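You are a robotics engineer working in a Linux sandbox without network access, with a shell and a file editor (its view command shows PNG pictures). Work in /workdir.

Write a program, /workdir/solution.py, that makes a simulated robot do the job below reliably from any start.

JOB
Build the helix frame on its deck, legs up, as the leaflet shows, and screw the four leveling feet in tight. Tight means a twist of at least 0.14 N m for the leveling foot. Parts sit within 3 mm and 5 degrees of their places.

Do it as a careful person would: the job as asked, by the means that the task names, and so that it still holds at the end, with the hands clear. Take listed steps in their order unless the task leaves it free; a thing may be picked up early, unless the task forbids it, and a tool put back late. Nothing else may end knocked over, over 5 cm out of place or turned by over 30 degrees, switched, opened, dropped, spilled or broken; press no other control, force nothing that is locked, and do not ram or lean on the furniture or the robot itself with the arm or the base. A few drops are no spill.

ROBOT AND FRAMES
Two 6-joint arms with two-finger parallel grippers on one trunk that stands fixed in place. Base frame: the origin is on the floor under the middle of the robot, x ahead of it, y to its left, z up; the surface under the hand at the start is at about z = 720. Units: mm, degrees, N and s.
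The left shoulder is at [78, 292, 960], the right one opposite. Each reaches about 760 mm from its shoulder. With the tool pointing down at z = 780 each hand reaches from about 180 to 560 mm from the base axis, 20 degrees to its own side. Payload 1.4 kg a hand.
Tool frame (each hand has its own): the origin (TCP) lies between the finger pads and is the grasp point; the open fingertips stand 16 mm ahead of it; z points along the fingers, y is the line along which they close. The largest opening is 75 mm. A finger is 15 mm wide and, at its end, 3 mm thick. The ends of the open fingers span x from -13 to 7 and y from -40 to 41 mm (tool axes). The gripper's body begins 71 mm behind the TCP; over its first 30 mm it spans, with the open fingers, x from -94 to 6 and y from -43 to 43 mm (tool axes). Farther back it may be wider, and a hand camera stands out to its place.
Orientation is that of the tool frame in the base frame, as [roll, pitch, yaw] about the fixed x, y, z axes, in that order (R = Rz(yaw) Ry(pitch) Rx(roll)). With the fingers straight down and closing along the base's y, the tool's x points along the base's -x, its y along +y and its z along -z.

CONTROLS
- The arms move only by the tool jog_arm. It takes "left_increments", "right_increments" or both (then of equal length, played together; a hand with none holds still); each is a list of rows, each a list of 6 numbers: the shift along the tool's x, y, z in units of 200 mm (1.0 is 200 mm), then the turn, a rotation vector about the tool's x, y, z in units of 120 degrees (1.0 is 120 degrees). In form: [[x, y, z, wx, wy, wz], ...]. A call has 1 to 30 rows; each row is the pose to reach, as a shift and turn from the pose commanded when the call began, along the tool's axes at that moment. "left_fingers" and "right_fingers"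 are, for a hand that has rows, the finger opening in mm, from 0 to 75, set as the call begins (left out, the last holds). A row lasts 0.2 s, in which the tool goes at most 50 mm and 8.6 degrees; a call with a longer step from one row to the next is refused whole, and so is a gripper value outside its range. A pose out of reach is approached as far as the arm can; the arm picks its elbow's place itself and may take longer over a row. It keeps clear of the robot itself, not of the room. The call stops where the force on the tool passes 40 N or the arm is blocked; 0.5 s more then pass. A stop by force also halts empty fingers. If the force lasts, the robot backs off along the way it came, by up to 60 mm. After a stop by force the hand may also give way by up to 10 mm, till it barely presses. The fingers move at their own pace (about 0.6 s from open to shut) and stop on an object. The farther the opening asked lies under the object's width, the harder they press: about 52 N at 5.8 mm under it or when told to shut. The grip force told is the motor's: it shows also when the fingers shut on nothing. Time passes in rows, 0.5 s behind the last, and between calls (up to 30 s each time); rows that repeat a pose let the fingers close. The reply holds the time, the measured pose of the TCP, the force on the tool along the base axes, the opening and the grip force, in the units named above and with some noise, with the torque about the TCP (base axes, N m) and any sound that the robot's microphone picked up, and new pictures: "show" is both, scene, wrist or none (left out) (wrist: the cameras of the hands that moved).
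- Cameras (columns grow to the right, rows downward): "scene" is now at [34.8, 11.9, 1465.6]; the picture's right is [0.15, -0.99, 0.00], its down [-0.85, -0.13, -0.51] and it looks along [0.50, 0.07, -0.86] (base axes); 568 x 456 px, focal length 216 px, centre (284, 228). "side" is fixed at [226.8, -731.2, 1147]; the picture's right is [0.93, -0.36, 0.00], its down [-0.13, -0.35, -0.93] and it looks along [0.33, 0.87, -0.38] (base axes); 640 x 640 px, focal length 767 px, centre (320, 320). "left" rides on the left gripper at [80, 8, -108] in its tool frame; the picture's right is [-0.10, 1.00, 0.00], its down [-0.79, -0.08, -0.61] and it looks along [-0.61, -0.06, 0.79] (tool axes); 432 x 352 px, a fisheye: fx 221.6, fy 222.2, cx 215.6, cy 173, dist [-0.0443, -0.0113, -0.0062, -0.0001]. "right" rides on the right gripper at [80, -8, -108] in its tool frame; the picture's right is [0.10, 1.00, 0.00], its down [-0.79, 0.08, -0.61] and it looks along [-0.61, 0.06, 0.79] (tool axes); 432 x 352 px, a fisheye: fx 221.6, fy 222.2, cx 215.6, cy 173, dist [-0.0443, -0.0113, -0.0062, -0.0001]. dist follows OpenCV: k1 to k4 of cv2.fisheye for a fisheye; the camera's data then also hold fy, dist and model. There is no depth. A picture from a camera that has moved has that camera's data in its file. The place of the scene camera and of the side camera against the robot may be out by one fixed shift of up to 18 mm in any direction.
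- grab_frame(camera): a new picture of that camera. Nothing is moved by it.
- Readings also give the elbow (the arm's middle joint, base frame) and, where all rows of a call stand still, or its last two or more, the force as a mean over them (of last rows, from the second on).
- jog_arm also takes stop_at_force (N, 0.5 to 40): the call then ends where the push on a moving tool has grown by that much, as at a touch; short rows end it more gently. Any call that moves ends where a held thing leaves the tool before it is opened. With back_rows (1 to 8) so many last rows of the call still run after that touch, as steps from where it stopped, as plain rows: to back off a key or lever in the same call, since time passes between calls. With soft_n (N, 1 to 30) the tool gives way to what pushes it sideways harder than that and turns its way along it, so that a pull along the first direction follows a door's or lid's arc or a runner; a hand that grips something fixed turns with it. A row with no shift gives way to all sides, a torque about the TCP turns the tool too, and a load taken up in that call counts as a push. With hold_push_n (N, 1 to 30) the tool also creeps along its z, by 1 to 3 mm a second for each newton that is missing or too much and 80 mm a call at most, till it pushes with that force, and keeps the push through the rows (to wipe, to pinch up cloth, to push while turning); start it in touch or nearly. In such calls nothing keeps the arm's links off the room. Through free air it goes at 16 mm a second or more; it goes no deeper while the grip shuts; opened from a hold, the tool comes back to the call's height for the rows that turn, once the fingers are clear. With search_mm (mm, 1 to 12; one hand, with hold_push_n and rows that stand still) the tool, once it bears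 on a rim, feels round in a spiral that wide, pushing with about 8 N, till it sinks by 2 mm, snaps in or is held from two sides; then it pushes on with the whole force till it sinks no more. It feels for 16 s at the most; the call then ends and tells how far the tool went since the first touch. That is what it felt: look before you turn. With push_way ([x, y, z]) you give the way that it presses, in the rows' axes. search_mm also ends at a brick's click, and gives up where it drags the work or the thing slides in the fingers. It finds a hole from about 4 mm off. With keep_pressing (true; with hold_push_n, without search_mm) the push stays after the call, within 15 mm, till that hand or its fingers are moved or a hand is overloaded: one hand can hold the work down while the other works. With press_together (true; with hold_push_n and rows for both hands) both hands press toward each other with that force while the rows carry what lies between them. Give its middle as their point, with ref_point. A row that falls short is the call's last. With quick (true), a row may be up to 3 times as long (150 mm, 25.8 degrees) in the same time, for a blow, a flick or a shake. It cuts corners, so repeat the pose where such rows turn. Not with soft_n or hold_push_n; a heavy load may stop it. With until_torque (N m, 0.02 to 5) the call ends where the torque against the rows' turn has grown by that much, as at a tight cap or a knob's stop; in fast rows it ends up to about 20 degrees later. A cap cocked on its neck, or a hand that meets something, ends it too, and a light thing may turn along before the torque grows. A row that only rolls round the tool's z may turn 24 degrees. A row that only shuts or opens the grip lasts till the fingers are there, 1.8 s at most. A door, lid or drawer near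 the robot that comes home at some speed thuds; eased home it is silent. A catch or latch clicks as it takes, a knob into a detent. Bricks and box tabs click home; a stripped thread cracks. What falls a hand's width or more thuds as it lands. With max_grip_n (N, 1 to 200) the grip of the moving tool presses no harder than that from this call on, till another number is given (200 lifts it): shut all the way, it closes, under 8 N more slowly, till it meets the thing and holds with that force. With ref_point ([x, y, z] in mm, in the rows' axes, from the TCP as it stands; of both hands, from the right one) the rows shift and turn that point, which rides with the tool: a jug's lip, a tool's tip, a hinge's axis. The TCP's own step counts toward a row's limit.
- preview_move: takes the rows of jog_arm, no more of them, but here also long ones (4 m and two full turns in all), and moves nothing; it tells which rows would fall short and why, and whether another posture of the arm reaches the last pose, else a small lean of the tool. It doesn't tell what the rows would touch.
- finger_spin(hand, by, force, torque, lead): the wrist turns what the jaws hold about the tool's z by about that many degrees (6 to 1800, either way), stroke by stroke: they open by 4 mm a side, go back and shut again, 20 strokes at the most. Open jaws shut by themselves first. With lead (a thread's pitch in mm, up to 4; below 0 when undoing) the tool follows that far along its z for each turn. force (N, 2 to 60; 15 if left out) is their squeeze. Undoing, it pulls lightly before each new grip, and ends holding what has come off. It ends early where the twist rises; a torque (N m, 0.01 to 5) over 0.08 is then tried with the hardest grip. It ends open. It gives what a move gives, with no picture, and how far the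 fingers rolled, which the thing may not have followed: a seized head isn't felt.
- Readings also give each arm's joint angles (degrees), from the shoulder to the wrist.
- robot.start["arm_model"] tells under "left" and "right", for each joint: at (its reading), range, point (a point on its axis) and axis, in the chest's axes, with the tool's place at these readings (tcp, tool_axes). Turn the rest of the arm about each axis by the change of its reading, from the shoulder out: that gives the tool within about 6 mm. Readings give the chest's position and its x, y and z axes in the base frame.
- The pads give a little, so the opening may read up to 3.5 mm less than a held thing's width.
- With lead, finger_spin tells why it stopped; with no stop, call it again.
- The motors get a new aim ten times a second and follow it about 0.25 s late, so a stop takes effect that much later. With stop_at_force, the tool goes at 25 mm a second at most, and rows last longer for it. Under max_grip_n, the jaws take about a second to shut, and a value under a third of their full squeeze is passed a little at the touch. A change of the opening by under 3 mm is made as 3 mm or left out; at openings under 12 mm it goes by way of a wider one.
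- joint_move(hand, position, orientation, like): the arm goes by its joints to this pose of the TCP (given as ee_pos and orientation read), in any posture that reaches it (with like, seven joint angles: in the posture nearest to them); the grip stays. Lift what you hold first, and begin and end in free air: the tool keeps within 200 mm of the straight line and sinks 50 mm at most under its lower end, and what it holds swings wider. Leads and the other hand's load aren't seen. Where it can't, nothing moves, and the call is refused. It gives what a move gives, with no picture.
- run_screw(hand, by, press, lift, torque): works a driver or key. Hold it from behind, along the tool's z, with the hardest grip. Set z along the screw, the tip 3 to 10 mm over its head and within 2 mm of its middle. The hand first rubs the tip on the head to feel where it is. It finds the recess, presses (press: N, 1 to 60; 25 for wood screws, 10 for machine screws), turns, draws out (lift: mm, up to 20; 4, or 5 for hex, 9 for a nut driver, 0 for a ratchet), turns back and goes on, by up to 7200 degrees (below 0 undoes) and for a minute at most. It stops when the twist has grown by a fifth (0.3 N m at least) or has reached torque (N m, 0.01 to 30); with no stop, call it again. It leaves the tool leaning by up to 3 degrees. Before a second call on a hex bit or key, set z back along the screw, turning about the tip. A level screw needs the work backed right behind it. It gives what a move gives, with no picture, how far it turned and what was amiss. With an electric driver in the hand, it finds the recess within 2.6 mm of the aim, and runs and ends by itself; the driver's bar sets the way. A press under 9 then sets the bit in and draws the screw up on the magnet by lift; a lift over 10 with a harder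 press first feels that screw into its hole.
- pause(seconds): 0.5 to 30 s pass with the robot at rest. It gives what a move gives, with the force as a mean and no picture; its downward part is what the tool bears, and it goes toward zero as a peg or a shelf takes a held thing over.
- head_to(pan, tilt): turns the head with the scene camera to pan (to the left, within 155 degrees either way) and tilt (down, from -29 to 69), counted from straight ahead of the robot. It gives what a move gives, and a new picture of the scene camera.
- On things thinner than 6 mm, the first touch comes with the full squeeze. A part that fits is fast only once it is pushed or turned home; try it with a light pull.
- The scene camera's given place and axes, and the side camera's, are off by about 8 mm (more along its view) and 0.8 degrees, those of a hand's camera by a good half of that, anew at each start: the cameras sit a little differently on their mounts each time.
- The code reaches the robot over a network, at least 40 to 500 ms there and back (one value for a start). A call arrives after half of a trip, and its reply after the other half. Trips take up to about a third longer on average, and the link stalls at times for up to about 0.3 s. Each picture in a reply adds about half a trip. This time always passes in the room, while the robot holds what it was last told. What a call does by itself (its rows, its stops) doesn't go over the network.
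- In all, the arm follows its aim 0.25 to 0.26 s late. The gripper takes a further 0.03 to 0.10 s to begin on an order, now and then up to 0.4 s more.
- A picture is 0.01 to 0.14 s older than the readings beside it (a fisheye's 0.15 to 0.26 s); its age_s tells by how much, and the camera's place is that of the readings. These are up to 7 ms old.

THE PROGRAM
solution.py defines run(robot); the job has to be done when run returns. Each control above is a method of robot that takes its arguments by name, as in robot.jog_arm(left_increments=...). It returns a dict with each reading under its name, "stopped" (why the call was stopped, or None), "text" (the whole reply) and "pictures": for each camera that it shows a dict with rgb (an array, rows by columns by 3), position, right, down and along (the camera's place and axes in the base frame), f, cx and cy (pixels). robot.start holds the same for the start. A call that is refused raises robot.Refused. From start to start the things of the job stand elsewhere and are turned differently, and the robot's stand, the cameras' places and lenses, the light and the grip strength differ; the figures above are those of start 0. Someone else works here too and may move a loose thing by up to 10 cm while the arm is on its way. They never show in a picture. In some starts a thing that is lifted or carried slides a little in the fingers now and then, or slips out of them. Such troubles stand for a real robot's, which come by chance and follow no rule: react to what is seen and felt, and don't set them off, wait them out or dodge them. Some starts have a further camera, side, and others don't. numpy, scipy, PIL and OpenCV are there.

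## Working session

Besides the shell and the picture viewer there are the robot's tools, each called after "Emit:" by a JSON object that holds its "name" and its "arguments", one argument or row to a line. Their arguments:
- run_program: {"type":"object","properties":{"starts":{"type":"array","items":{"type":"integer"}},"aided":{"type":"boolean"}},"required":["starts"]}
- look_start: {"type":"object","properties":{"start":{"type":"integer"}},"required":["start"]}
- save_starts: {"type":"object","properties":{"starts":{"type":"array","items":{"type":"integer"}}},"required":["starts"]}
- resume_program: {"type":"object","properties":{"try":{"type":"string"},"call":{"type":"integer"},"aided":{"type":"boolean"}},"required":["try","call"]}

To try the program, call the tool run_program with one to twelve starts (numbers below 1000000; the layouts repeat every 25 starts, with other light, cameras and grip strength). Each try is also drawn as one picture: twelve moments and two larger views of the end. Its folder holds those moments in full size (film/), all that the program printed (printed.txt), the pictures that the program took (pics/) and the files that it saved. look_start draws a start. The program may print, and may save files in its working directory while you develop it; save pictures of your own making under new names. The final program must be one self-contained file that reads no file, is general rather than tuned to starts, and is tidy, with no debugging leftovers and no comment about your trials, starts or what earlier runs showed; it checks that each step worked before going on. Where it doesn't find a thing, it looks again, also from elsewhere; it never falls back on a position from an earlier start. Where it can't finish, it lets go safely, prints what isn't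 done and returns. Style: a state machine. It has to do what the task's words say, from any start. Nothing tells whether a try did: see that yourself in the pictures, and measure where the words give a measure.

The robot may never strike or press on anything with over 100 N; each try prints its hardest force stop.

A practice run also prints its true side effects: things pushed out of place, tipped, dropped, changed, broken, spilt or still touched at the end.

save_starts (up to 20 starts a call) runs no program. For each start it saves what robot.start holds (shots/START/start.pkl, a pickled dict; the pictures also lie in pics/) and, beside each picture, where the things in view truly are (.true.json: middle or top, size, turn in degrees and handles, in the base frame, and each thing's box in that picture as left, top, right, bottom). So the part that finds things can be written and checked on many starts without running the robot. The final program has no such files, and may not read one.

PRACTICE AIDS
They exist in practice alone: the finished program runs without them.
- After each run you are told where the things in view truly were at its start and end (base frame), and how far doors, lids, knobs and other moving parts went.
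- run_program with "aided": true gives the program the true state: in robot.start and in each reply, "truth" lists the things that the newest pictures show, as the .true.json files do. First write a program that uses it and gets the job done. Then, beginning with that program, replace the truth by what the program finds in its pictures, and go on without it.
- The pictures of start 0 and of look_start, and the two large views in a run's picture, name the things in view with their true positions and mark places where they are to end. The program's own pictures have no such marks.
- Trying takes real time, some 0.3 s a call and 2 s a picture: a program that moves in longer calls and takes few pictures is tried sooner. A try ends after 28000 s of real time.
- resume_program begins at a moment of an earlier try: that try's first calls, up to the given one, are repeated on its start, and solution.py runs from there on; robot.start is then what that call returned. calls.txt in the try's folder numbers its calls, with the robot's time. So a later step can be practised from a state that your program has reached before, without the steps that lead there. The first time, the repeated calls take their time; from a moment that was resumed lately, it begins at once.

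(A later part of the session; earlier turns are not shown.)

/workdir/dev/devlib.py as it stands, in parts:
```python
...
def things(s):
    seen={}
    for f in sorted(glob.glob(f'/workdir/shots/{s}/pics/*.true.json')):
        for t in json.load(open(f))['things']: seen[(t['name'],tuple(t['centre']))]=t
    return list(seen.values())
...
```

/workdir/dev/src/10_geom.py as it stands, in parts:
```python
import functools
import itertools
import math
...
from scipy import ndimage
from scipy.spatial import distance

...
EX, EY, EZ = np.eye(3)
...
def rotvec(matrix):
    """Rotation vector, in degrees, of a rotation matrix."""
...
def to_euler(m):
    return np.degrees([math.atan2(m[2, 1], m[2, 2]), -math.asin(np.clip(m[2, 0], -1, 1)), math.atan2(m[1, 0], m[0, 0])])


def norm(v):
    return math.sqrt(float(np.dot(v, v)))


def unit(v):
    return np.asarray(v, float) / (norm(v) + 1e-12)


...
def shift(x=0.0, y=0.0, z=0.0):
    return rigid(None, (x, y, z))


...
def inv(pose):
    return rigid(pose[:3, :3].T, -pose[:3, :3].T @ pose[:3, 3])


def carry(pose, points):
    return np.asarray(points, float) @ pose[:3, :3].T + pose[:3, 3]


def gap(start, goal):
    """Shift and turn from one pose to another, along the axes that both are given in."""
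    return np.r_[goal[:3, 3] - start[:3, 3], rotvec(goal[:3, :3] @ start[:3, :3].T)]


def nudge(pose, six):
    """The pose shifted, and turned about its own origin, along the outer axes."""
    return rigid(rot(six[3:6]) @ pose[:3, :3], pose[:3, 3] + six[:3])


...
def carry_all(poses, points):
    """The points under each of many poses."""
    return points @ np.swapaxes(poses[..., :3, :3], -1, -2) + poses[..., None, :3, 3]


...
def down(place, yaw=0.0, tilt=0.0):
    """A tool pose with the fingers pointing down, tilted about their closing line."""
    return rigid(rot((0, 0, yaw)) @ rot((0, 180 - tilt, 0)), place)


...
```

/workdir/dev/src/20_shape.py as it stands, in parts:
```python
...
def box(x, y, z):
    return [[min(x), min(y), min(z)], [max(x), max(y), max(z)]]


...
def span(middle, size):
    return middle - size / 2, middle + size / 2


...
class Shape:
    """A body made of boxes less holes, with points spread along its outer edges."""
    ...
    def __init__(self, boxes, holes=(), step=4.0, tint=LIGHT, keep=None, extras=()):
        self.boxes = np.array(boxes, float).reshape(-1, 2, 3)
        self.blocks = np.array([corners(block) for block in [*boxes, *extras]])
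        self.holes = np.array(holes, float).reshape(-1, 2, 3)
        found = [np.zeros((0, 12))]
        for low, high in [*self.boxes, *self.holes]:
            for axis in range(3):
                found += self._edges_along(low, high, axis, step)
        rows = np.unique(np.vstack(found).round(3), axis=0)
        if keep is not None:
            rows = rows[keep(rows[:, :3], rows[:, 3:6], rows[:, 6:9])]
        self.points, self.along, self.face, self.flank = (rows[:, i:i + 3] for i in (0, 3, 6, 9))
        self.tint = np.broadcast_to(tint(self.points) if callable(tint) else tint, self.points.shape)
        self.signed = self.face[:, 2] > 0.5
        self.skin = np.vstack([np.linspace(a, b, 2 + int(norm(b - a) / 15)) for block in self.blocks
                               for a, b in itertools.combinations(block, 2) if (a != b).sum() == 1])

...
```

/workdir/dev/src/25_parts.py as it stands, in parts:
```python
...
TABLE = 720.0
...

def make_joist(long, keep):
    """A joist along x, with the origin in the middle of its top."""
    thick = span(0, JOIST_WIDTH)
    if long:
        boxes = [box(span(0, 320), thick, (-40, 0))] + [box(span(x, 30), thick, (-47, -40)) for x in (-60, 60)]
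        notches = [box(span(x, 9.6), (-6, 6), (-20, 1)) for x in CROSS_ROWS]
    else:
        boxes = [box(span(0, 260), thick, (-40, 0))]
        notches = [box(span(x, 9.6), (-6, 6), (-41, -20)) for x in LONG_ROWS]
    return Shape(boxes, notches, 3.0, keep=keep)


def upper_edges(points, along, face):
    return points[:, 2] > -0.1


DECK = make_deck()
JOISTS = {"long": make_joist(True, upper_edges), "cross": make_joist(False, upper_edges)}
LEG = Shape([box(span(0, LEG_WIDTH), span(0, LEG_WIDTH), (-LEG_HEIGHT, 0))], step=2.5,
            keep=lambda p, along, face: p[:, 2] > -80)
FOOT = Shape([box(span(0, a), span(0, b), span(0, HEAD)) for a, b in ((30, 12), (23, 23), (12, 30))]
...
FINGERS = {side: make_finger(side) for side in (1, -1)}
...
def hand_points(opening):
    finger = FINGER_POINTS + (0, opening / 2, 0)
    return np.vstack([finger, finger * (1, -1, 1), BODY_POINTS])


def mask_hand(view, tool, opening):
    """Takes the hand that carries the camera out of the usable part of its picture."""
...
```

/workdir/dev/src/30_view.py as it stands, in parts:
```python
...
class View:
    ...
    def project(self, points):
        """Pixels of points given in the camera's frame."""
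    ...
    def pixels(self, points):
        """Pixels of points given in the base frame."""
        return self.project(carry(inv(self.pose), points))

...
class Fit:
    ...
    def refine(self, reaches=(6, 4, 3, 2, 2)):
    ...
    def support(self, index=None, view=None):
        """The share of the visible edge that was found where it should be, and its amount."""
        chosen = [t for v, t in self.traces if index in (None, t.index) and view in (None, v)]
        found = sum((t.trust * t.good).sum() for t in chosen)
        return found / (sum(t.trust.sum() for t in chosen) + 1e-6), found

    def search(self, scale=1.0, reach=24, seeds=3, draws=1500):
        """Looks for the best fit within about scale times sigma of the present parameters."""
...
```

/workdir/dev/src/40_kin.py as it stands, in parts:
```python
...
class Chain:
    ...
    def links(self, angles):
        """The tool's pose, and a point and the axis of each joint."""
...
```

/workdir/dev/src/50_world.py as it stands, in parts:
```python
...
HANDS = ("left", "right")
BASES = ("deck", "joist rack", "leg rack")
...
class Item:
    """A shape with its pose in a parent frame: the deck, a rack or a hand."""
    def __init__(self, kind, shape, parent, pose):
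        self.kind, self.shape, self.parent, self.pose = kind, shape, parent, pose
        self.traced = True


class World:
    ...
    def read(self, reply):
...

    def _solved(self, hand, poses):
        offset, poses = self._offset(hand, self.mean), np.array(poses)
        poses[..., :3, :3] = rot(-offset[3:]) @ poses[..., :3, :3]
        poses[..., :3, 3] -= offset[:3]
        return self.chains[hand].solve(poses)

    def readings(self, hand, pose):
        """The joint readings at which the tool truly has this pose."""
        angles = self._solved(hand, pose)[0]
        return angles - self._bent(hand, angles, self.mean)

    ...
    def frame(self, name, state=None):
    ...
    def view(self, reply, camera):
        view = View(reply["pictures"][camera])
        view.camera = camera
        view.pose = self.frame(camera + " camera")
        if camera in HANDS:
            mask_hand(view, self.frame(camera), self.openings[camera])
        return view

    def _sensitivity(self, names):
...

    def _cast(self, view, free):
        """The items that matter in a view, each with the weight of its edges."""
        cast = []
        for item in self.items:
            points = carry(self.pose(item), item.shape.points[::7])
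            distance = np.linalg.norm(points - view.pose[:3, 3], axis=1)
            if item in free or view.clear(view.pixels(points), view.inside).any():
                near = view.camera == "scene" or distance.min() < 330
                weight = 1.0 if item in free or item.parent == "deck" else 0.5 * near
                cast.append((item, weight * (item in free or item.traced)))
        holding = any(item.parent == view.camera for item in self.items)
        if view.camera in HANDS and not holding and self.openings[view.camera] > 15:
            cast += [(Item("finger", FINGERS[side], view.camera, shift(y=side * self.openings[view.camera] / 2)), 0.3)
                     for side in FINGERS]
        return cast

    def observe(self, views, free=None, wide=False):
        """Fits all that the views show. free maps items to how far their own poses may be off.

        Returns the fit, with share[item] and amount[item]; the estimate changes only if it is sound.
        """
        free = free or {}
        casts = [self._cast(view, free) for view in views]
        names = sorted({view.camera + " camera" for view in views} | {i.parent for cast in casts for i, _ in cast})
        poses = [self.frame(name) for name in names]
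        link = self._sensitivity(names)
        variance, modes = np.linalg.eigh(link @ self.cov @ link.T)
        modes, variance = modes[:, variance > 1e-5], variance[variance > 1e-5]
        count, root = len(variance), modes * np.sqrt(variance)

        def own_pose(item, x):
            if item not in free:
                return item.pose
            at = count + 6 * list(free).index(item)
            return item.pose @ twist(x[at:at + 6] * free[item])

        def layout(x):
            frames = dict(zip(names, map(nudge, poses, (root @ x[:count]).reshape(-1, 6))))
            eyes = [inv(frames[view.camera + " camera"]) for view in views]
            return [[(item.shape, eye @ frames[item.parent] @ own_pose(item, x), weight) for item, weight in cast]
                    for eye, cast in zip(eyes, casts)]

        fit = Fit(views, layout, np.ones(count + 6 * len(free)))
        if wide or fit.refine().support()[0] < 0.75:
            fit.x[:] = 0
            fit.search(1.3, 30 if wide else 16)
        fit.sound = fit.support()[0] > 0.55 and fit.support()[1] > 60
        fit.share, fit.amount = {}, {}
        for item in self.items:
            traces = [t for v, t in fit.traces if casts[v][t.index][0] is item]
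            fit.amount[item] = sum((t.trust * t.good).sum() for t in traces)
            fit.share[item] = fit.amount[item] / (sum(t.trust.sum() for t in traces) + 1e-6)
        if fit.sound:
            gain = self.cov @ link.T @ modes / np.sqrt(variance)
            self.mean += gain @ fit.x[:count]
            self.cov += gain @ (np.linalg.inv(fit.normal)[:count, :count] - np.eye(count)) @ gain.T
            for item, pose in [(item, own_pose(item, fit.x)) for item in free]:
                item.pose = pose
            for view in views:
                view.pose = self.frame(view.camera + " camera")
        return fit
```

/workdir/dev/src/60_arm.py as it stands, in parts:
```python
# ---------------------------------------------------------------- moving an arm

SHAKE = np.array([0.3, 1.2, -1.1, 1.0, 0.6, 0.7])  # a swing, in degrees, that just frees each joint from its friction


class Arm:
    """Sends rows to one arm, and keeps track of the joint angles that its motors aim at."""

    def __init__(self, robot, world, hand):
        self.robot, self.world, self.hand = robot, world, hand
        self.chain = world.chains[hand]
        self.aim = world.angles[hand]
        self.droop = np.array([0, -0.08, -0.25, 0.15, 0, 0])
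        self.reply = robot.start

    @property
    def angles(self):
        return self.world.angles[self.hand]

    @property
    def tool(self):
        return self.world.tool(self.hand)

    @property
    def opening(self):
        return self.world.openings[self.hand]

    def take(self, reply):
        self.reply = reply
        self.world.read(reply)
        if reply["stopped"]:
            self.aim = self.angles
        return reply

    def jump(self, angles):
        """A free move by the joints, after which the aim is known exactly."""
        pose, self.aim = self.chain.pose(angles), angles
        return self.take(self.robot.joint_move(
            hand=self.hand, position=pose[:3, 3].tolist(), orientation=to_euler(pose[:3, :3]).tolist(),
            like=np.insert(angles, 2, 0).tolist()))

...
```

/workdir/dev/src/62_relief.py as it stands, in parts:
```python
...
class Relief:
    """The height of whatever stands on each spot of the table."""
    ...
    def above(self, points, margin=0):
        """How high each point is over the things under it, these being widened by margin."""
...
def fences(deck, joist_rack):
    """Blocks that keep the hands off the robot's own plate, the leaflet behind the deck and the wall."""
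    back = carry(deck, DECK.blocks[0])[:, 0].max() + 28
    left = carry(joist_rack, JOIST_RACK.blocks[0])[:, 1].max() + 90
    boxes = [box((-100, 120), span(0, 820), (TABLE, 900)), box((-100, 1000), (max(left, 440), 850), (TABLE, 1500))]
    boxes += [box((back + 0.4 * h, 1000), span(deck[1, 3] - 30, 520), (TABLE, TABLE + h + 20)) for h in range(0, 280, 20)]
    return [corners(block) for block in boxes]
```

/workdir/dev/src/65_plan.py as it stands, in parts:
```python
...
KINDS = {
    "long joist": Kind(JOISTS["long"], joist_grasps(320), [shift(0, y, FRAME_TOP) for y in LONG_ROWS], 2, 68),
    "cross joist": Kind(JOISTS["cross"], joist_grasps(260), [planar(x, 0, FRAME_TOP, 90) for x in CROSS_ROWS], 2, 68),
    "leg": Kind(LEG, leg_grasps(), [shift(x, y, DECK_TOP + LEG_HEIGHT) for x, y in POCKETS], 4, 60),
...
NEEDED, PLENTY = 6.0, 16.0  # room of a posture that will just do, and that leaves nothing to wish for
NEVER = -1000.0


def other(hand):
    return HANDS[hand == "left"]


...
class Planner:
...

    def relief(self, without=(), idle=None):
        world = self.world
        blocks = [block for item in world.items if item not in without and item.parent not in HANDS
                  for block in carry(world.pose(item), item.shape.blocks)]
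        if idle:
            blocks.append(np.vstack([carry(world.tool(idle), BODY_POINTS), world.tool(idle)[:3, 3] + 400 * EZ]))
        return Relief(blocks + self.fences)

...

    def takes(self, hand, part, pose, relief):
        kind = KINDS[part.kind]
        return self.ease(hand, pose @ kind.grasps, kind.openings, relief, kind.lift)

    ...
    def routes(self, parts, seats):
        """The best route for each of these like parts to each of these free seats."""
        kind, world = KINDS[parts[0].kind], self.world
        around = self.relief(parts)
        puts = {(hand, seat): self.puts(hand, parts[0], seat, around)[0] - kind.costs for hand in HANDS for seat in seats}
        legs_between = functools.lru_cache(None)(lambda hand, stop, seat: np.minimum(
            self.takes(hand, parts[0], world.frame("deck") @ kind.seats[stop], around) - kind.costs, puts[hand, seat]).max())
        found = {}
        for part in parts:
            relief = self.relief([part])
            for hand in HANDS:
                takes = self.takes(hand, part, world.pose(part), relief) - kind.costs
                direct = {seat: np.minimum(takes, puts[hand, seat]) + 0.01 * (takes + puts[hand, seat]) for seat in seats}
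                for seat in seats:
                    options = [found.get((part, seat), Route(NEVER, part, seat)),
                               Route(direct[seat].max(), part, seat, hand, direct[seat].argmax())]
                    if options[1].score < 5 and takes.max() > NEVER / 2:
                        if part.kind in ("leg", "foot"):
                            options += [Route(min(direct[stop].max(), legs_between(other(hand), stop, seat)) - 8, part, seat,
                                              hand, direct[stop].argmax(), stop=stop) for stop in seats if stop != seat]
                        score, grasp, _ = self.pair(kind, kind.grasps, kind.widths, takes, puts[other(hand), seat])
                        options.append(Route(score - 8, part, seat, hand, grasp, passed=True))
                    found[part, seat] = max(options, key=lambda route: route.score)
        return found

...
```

```bash
cd /workdir/dev; python3 - <<'EOF'
p='src/20_shape.py';s=open(p).read()
s=s.replace('''        self.signed = self.face[:, 2] > 0.5
        self.skin''','''        self.signed = self.face[:, 2] > 0.5
        self.whole = self
        self.skin''')
open(p,'w').write(s)

p='src/25_parts.py';s=open(p).read()
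s=s.replace('''def make_joist(long, keep):
    """A joist along x, with the origin in the middle of its top."""''','''def make_joist(long):
    """A joist along x, with the origin in the middle of its top. Among other wood only its top shows well."""''')
s=s.replace('''    return Shape(boxes, notches, 3.0, keep=keep)


def upper_edges(points, along, face):
    return points[:, 2] > -0.1
''','''    joist = Shape(boxes, notches, 3.0, keep=lambda points, along, face: points[:, 2] > -0.1)
    joist.whole = Shape(boxes, notches, 3.0)
    return joist
''')
s=s.replace('''JOISTS = {"long": make_joist(True, upper_edges), "cross": make_joist(False, upper_edges)}''','''LONG_JOIST, CROSS_JOIST = make_joist(True), make_joist(False)''')
s=s.replace('''], step=2.5,
            keep=lambda p, along, face: p[:, 2] > -80)''','''], step=2.5)''')
s+='''

def mask_arm(view, joints, tool, opening):
    """Takes an arm that stands between the camera and the table out of the usable part of a picture."""
    limbs = np.vstack([np.linspace(a, b, 12) for a, b in zip(joints[:4], joints[1:5])])
    hand = carry(tool, hand_points(opening))
    points = carry(inv(view.pose), np.vstack([limbs, hand]))
    radii = np.r_[np.full(len(limbs), 50), np.where(hand_points(opening)[:, 2] > -65, 5, 14)]
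    mask = np.zeros(view.usable.shape, np.uint8)
    for point, pixel, radius in zip(points, view.project(points), radii):
        if point[2] > 30:
            cv2.circle(mask, tuple(int(v) for v in pixel), math.ceil(view.focal[0] * radius / point[2]), 1, -1)
    view.usable, view.open = view.usable & (mask == 0), view.open & (mask == 0)
'''
open(p,'w').write(s)

p='src/50_world.py';s=open(p).read()
s=s.replace('''        self.traced = True
''','''        self.seat = None  # the seat on the deck that it stands in
        self.done = False
        self.lost = False
''')
s=s.replace('''        if camera in HANDS:
            mask_hand(view, self.frame(camera), self.openings[camera])
        return view
''','''        for hand in HANDS:
            if hand == camera:
                mask_hand(view, self.tool(hand), self.openings[hand])
            else:
                mask_arm(view, self.joints(hand), self.tool(hand), self.openings[hand])
        return view
''')
s=s.replace('''    def _solved(self''','''    def joints(self, hand):
        return self.chains[hand].links(self.angles[hand])[1] + self.mean[self.slots[hand, "base"]]

    def held(self, hand):
        return next((item for item in self.items if item.parent == hand), None)

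    def _solved(self''')
a=s.index('    def _cast(self');b=s.index('    def observe(self')
s=s[:a]+'''    def _cast(self, view, free):
        """The items that matter in a view, each with the shape to trace and the weight of its edges."""
        cast = []
        for item in self.items:
            points = carry(self.pose(item), item.shape.skin)
            if item in free or not item.lost and view.clear(view.pixels(points), view.inside).any():
                near = view.camera == "scene" or np.linalg.norm(points - view.pose[:3, 3], axis=1).min() < 330
                weight = 1.0 if item in free or item.parent == "deck" else 0.5 * near * (item.parent in BASES)
                shape = item.shape if item.parent in BASES else item.shape.whole
                cast.append((item, shape, weight * (len(shape.points) > 0)))
        if view.camera in HANDS and not self.held(view.camera) and self.openings[view.camera] > 15:
            cast += [(Item("finger", finger, view.camera, shift(y=side * self.openings[view.camera] / 2)), finger, 0.3)
                     for side, finger in FINGERS.items()]
        return cast

'''+s[b:]
s=s.replace("{i.parent for cast in casts for i, _ in cast}","{role[0].parent for cast in casts for role in cast}")
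s=s.replace("[[(item.shape, eye @ frames[item.parent] @ own_pose(item, x), weight) for item, weight in cast]","[[(shape, eye @ frames[item.parent] @ own_pose(item, x), weight) for item, shape, weight in cast]")
s=s.replace('''        if wide or fit.refine().support()[0] < 0.75:
            fit.x[:] = 0
            fit.search(1.3, 30 if wide else 16)
        fit.sound = fit.support()[0] > 0.55 and fit.support()[1] > 60
''','''        if wide or fit.refine().support(view=0)[0] < 0.72:
            fit.x[:] = 0
            fit.search(1.3, 30 if wide else 16)
        share, amount = fit.support(view=0)
        fit.sound = share > 0.55 and amount > 60
''')
s=s.replace('''                item.pose = pose
''','''                item.pose = pose if fit.share[item] > 0.4 else item.pose
''')
open(p,'w').write(s)

p='src/62_relief.py';s=open(p).read()
s=s.replace('''    boxes += [box((back''','''    boxes += [box((-100, 120), span(y, 120), (TABLE, 1050)) for y in (-300, 300)]
    boxes += [box((back''').replace("the robot's own plate,","the robot's own plate and shoulders,")
open(p,'w').write(s)

p='src/60_arm.py';s=open(p).read()
s='''# ---------------------------------------------------------------- moving an arm

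SHAKE = np.array([0.3, 1.2, -1.1, 1.0, 0.6, 0.7])  # a swing, in degrees, that just frees each joint from its friction
DRAG = np.array([0.25, 0.9, 0.3, 0.55, 0.5, 0.35])  # how far friction holds each joint behind its aim
CALM = [*np.linspace(1.6, 0.6, 13), 0]  # swings that die away


class Arm:
    """Sends rows to one arm, and keeps track of the joint angles that its motors aim at."""

    def __init__(self, robot, world, hand):
        self.robot, self.world, self.hand = robot, world, hand
        self.chain = world.chains[hand]
        self.aim, self.sure = world.angles[hand], False
        self.droop = np.array([0, -0.08, -0.25, 0.15, 0, 0])
        self.reply = robot.start

    @property
    def angles(self):
        return self.world.angles[self.hand]

    @property
    def tool(self):
        return self.world.tool(self.hand)

    @property
    def opening(self):
        return self.world.openings[self.hand]

    def take(self, reply):
        self.reply = reply
        self.world.read(reply)
        if reply["stopped"]:
            self.aim, self.sure = self.angles, False
        return reply

    def jump(self, angles):
        """A move by the joints in free air, after which the aim is known exactly."""
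        pose = self.chain.pose(angles)
        reply = self.robot.joint_move(hand=self.hand, position=pose[:3, 3].tolist(),
                                      orientation=to_euler(pose[:3, :3]).tolist(), like=np.insert(angles, 2, 0).tolist())
        self.aim, self.sure = angles, True
        return self.take(reply)

    def rows(self, aims):
        back = inv(self.chain.pose(self.aim))
        steps = [back @ self.chain.pose(aim) for aim in aims]
        return [[*(step[:3, 3] / 200).tolist(), *(rotvec(step[:3, :3]) / 120).tolist()] for step in steps]

    def spaced(self, aims, most):
        """The aims, with more between them wherever a step would exceed most (mm, degrees)."""
        out, last = [], self.aim
        for aim in aims:
            for count in itertools.count(1):
                poses = [self.chain.pose(q) for q in np.linspace(last, aim, count + 1)]
                steps = np.array([gap(a, b) for a, b in zip(poses, poses[1:])]).reshape(-1, 2, 3)
                if (np.linalg.norm(steps, axis=2) < most).all():
                    break
            out += list(np.linspace(last, aim, count + 1)[1:])
            last = aim
        return out

    def play(self, aims, fingers=None, show=False, **options):
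        aims = self.spaced(aims, (44, 20 if options.get("quick") else 8.2))
        if fingers is not None:
            options[self.hand + "_fingers"] = float(fingers)
        for first in range(0, len(aims), 30):
            part = aims[first:first + 30]
            if show and first + 30 >= len(aims):
                options["show"] = "wrist"
            options[self.hand + "_increments"] = self.rows(part)
            reply = self.robot.jog_arm(**options)
            self.aim = part[-1]
            if self.take(reply)["stopped"]:
                break
        return self.reply

    def aims(self, poses):
        return [self.world.readings(self.hand, pose) + self.droop for pose in poses]

    def shaken(self, poses, sizes=1.2):
        """Aims that swing about these poses, so that friction leaves no joint behind."""
        sizes = np.broadcast_to(sizes, len(poses)) * (-1) ** np.arange(len(poses))
        return [aim + SHAKE * size for aim, size in zip(self.aims(poses), sizes)]

    def led(self, poses):
        """Aims that run ahead of these poses by as much as friction holds each joint back."""
        aims = np.array(self.aims(poses))
        return list(aims + DRAG * np.tanh(np.gradient(aims, axis=0) / 0.15))

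    def line(self, goal, step=12.0, start=None):
        """An even number of poses along the straight way from the tool, or from start, to goal."""
        start = self.tool if start is None else start
        way = gap(start, goal)
        count = 2 * max(1, math.ceil(max(norm(way[:3]) / step, norm(way[3:]) / 5) / 2))
        return [nudge(start, way * (k + 1) / count) for k in range(count)]

    def slide(self, goal, step=8.0, **options):
        """Goes straight to a pose, shaking itself free of friction, and stands still there."""
        line = self.line(goal, step)
        return self.play(self.shaken(line + [goal] * 2, [1.2] * len(line) + [0, 0]), **options)

    def settle(self, goal, step=6.0, **options):
        """Goes straight to a pose in free air, comes to rest on it, and learns how far the arm droops there."""
        line = self.line(goal, step) if norm(gap(self.tool, goal)[:3]) > step else []
        reply = self.play(self.shaken(line + [goal] * len(CALM), [1.2] * len(line) + CALM), **options)
        miss = self.world.readings(self.hand, goal) - self.angles
        if abs(miss).max() < 1.0:
            self.droop = self.droop + 0.35 * miss
        return reply

    def relax(self):
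        """Takes the aim back to where the tool is, so that it neither pushes nor pulls."""
        return self.play(self.shaken([self.tool] * 5, [1.2, 1.0, 0.8, 0.6, 0]))

    def grip(self, opening, **options):
        return self.play([self.aim] * 3, fingers=opening, **options)

    def torque(self, point):
        """The torque, in N m, that acts on the tool about the plumb line through a point."""
        lever = (self.tool[:3, 3] - point) / 1000
        return self.reply[self.hand + "_torque"][2] + np.cross(lever, self.reply[self.hand + "_contact_force"])[2]
'''
open(p,'w').write(s)

p='src/65_plan.py';s=open(p).read()
s=s.replace('JOISTS["long"]','LONG_JOIST').replace('JOISTS["cross"]','CROSS_JOIST')
a=s.index('    def relief(self');b=s.index('    def takes(')
s=s[:a]+'''    def relief(self, without=()):
        world = self.world
        return Relief([block for item in world.items if item not in without and item.parent not in HANDS and not item.lost
                       for block in carry(world.pose(item), item.shape.blocks)] + self.fences)

    def ease(self, hand, tools, openings, relief, lift):
        """A score for working at each of these tool poses, having come straight down by lift."""
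        room = np.minimum(self.world.room(hand, tools), self.world.room(hand, shift(z=lift) @ tools) + 3)
        openings, scores = np.broadcast_to(openings, room.shape), np.full(room.shape, NEVER)
        tips = hand_points(0)[:, 2] > -25
        for opening in np.unique(openings):
            tried = (room > NEEDED) & (openings == opening)
            if tried.any():
                points = carry_all(tools[tried], hand_points(opening))
                free = (relief.above(points[:, tips], 2).min(1) > 2) & (relief.above(points[:, ~tips], 6).min(1) > 7)
                snug = relief.above(points, 8).min(1) < 4
                scores[tried] = np.where(free, np.minimum(room[tried], PLENTY) - 1.5 * snug, NEVER)
        return scores

'''+s[b:]
s+='''
    def meeting(self, part, giver, given, gotten):
        """A pose of the part in the air at which one hand can hold it by given and the other by gotten."""
        rng, world, relief = np.random.default_rng(0), self.world, self.relief()
        turns = Rotation.random(6000, random_state=1).as_rotvec(degrees=True)
        turns[::2] *= (0.05, 0.05, 1.0)
        places = np.tile(np.eye(4), (len(turns), 1, 1))
        places[:, :3, :3] = Rotation.from_rotvec(turns, degrees=True).as_matrix()
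        places[:, :3, 3] = rng.uniform((280, -70, 900), (460, 70, 1040), (len(turns), 3))
        places = places @ shift(*-(given[:3, 3] + gotten[:3, 3]) / 2)
        tools = {giver: places @ given, other(giver): places @ gotten}
        room = np.min([world.room(hand, tools[hand] @ shift(z=-back)) for hand in HANDS for back in (0, STAND_OFF)], 0)
        wrists = {hand: carry_all(tools[hand], np.array([(-44.0, 0, -190)]))[:, 0] for hand in HANDS}
        apart = wrists["left"][:, 1] - wrists["right"][:, 1]
        scores = np.minimum(room, 20) + 0.05 * np.minimum(apart, 330) - 3 * sum(t[:, 2, 2] for t in tools.values())
        for at in np.argsort(-np.where((room > NEEDED) & (apart > 120), scores, NEVER))[:100]:
            points = np.vstack([carry(places[at], part.shape.skin), *(carry(t[at], hand_points(50)) for t in tools.values())])
            if room[at] > NEEDED and relief.above(points, 20).min() > 25:
                return places[at]
        return None

    def vantage(self, hand, point, distance, yaw):
        """A tool pose from which the hand's camera has a clear view of a point, turned by about yaw."""
        away = point[:2] - self.world.chains[hand].base[:2]
        options = list(itertools.product((0, 30, 70), (0, -20, 20, -40, 40), range(-30, 61, 10)))
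        tools = np.array([down(point, math.degrees(math.atan2(away[1], away[0])) + yaw + more, tilt)
                          @ shift(0.24 * (distance + back) - 80, 0, 108 - 0.97 * (distance + back))
                          for back, more, tilt in options])
        clear = self.relief().above(carry_all(tools, hand_points(75)), 16).min(1) > 25
        scores = np.minimum(self.world.room(hand, tools), 12) - abs(np.array(options)) @ (0.05, 0.04, 0.06)
        return tools[np.where(clear, scores, NEVER).argmax()]

    def way(self, hand, goal, opening):
        """Joint angles that lead to a tool pose over the things on the table and past the other arm."""
        world, relief, start = self.world, self.relief(), self.world.tool(hand)

        def outline(side, gape):
            held = world.held(side)
            return np.vstack([hand_points(gape), *([carry(held.pose, held.shape.skin)] if held else [])])

        def raised(pose, level):
            inward = unit(np.r_[world.chains[hand].base[:2] - pose[:2, 3], 0])
            tries = np.array([shift(*(inward * step + EZ * (level - pose[2, 3]))) @ pose for step in range(0, 160, 20)])
            return tries[np.minimum(world.room(hand, tries), NEEDED).argmax()]

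        joints = world.joints(other(hand))
        rival = cKDTree(np.vstack([carry(world.tool(other(hand)), outline(other(hand), world.openings[other(hand)])),
                                   np.linspace(joints[2], joints[3], 10)]))
        points, top, best = outline(hand, opening), max(start[2, 3], goal[2, 3]), (np.inf, None)
        detours = [[], *([raised(pose, top + rise) for pose in (start, goal)] for rise in (0, 35, 80, 130, 190))]
        detours += [[goal @ shift(z=-90)], [start @ shift(z=-90)]]
        for vias in detours:
            if all(world.room(hand, via) > 0 for via in vias):
                stops = [world.angles[hand]] + [world.readings(hand, pose) for pose in (*vias, goal)]
                path = np.vstack([np.linspace(a, b, 2 + int(abs(b - a).max() / 3.5)) for a, b in zip(stops, stops[1:])])
                swept = carry_all(np.array([world.tool(hand, angles) for angles in path]), points)
                clear = np.minimum(relief.above(swept, 16).min(1), rival.query(swept[:, ::3])[0].min(1) - 25)
                cost = (np.clip(22 - clear, 0, 60) ** 2).sum() + len(path)
                best = min(best, (cost, stops[1:]), key=lambda entry: entry[0])
                if clear.min() > 22:
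                    break
        return best[1]

    def pull(self, edge):
        """The shift that brings the deck nearer to the arms, yet well on the table and clear of other things."""
        world = self.world
        deck = world.frame("deck")
        rim = carry(deck, DECK.skin[DECK.skin[:, 2] == 0])
        others = cKDTree(np.vstack([carry(world.pose(item), item.shape.skin)[:, :2] for item in world.items
                                    if item.parent != "deck" and not item.lost]))
        most, best = deck[0, 3] - max(edge + 105, 345), (0.0, np.zeros(3))
        for length, side in itertools.product(np.arange(most, 15, -10), range(-40, 41, 10)):
            way = np.array([-length, side, 0.0])
            gaps = [others.query((rim + way * share)[:, :2])[0].min() for share in np.linspace(0, 1, 12)]
            if min(gaps) > min(gaps[0] - 2, 10):
                best = max(best, (length + 1.5 * min(min(gaps), 18) - 0.3 * abs(side), way), key=lambda entry: entry[0])
        return best[1]
'''
s=s.replace('''NEVER = -1000.0
''','''NEVER = -1000.0
STAND_OFF = 55.0  # how far a hand keeps back before it takes a part from the other
''')
open(p,'w').write(s)
p='src/10_geom.py';s=open(p).read()
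s=s.replace("from scipy.spatial import distance","from scipy.spatial import cKDTree, distance\nfrom scipy.spatial.transform import Rotation").replace("import functools\n","import collections\nimport functools\n")
open(p,'w').write(s)
EOF
sed -i 's/def vantage(self, hand, point, distance, yaw)/def vantage(self, hand, point, far, yaw)/; s/(distance + back)/(far + back)/g' src/65_plan.py; python3 -c "import devlib"
```

```text
(no output)
```

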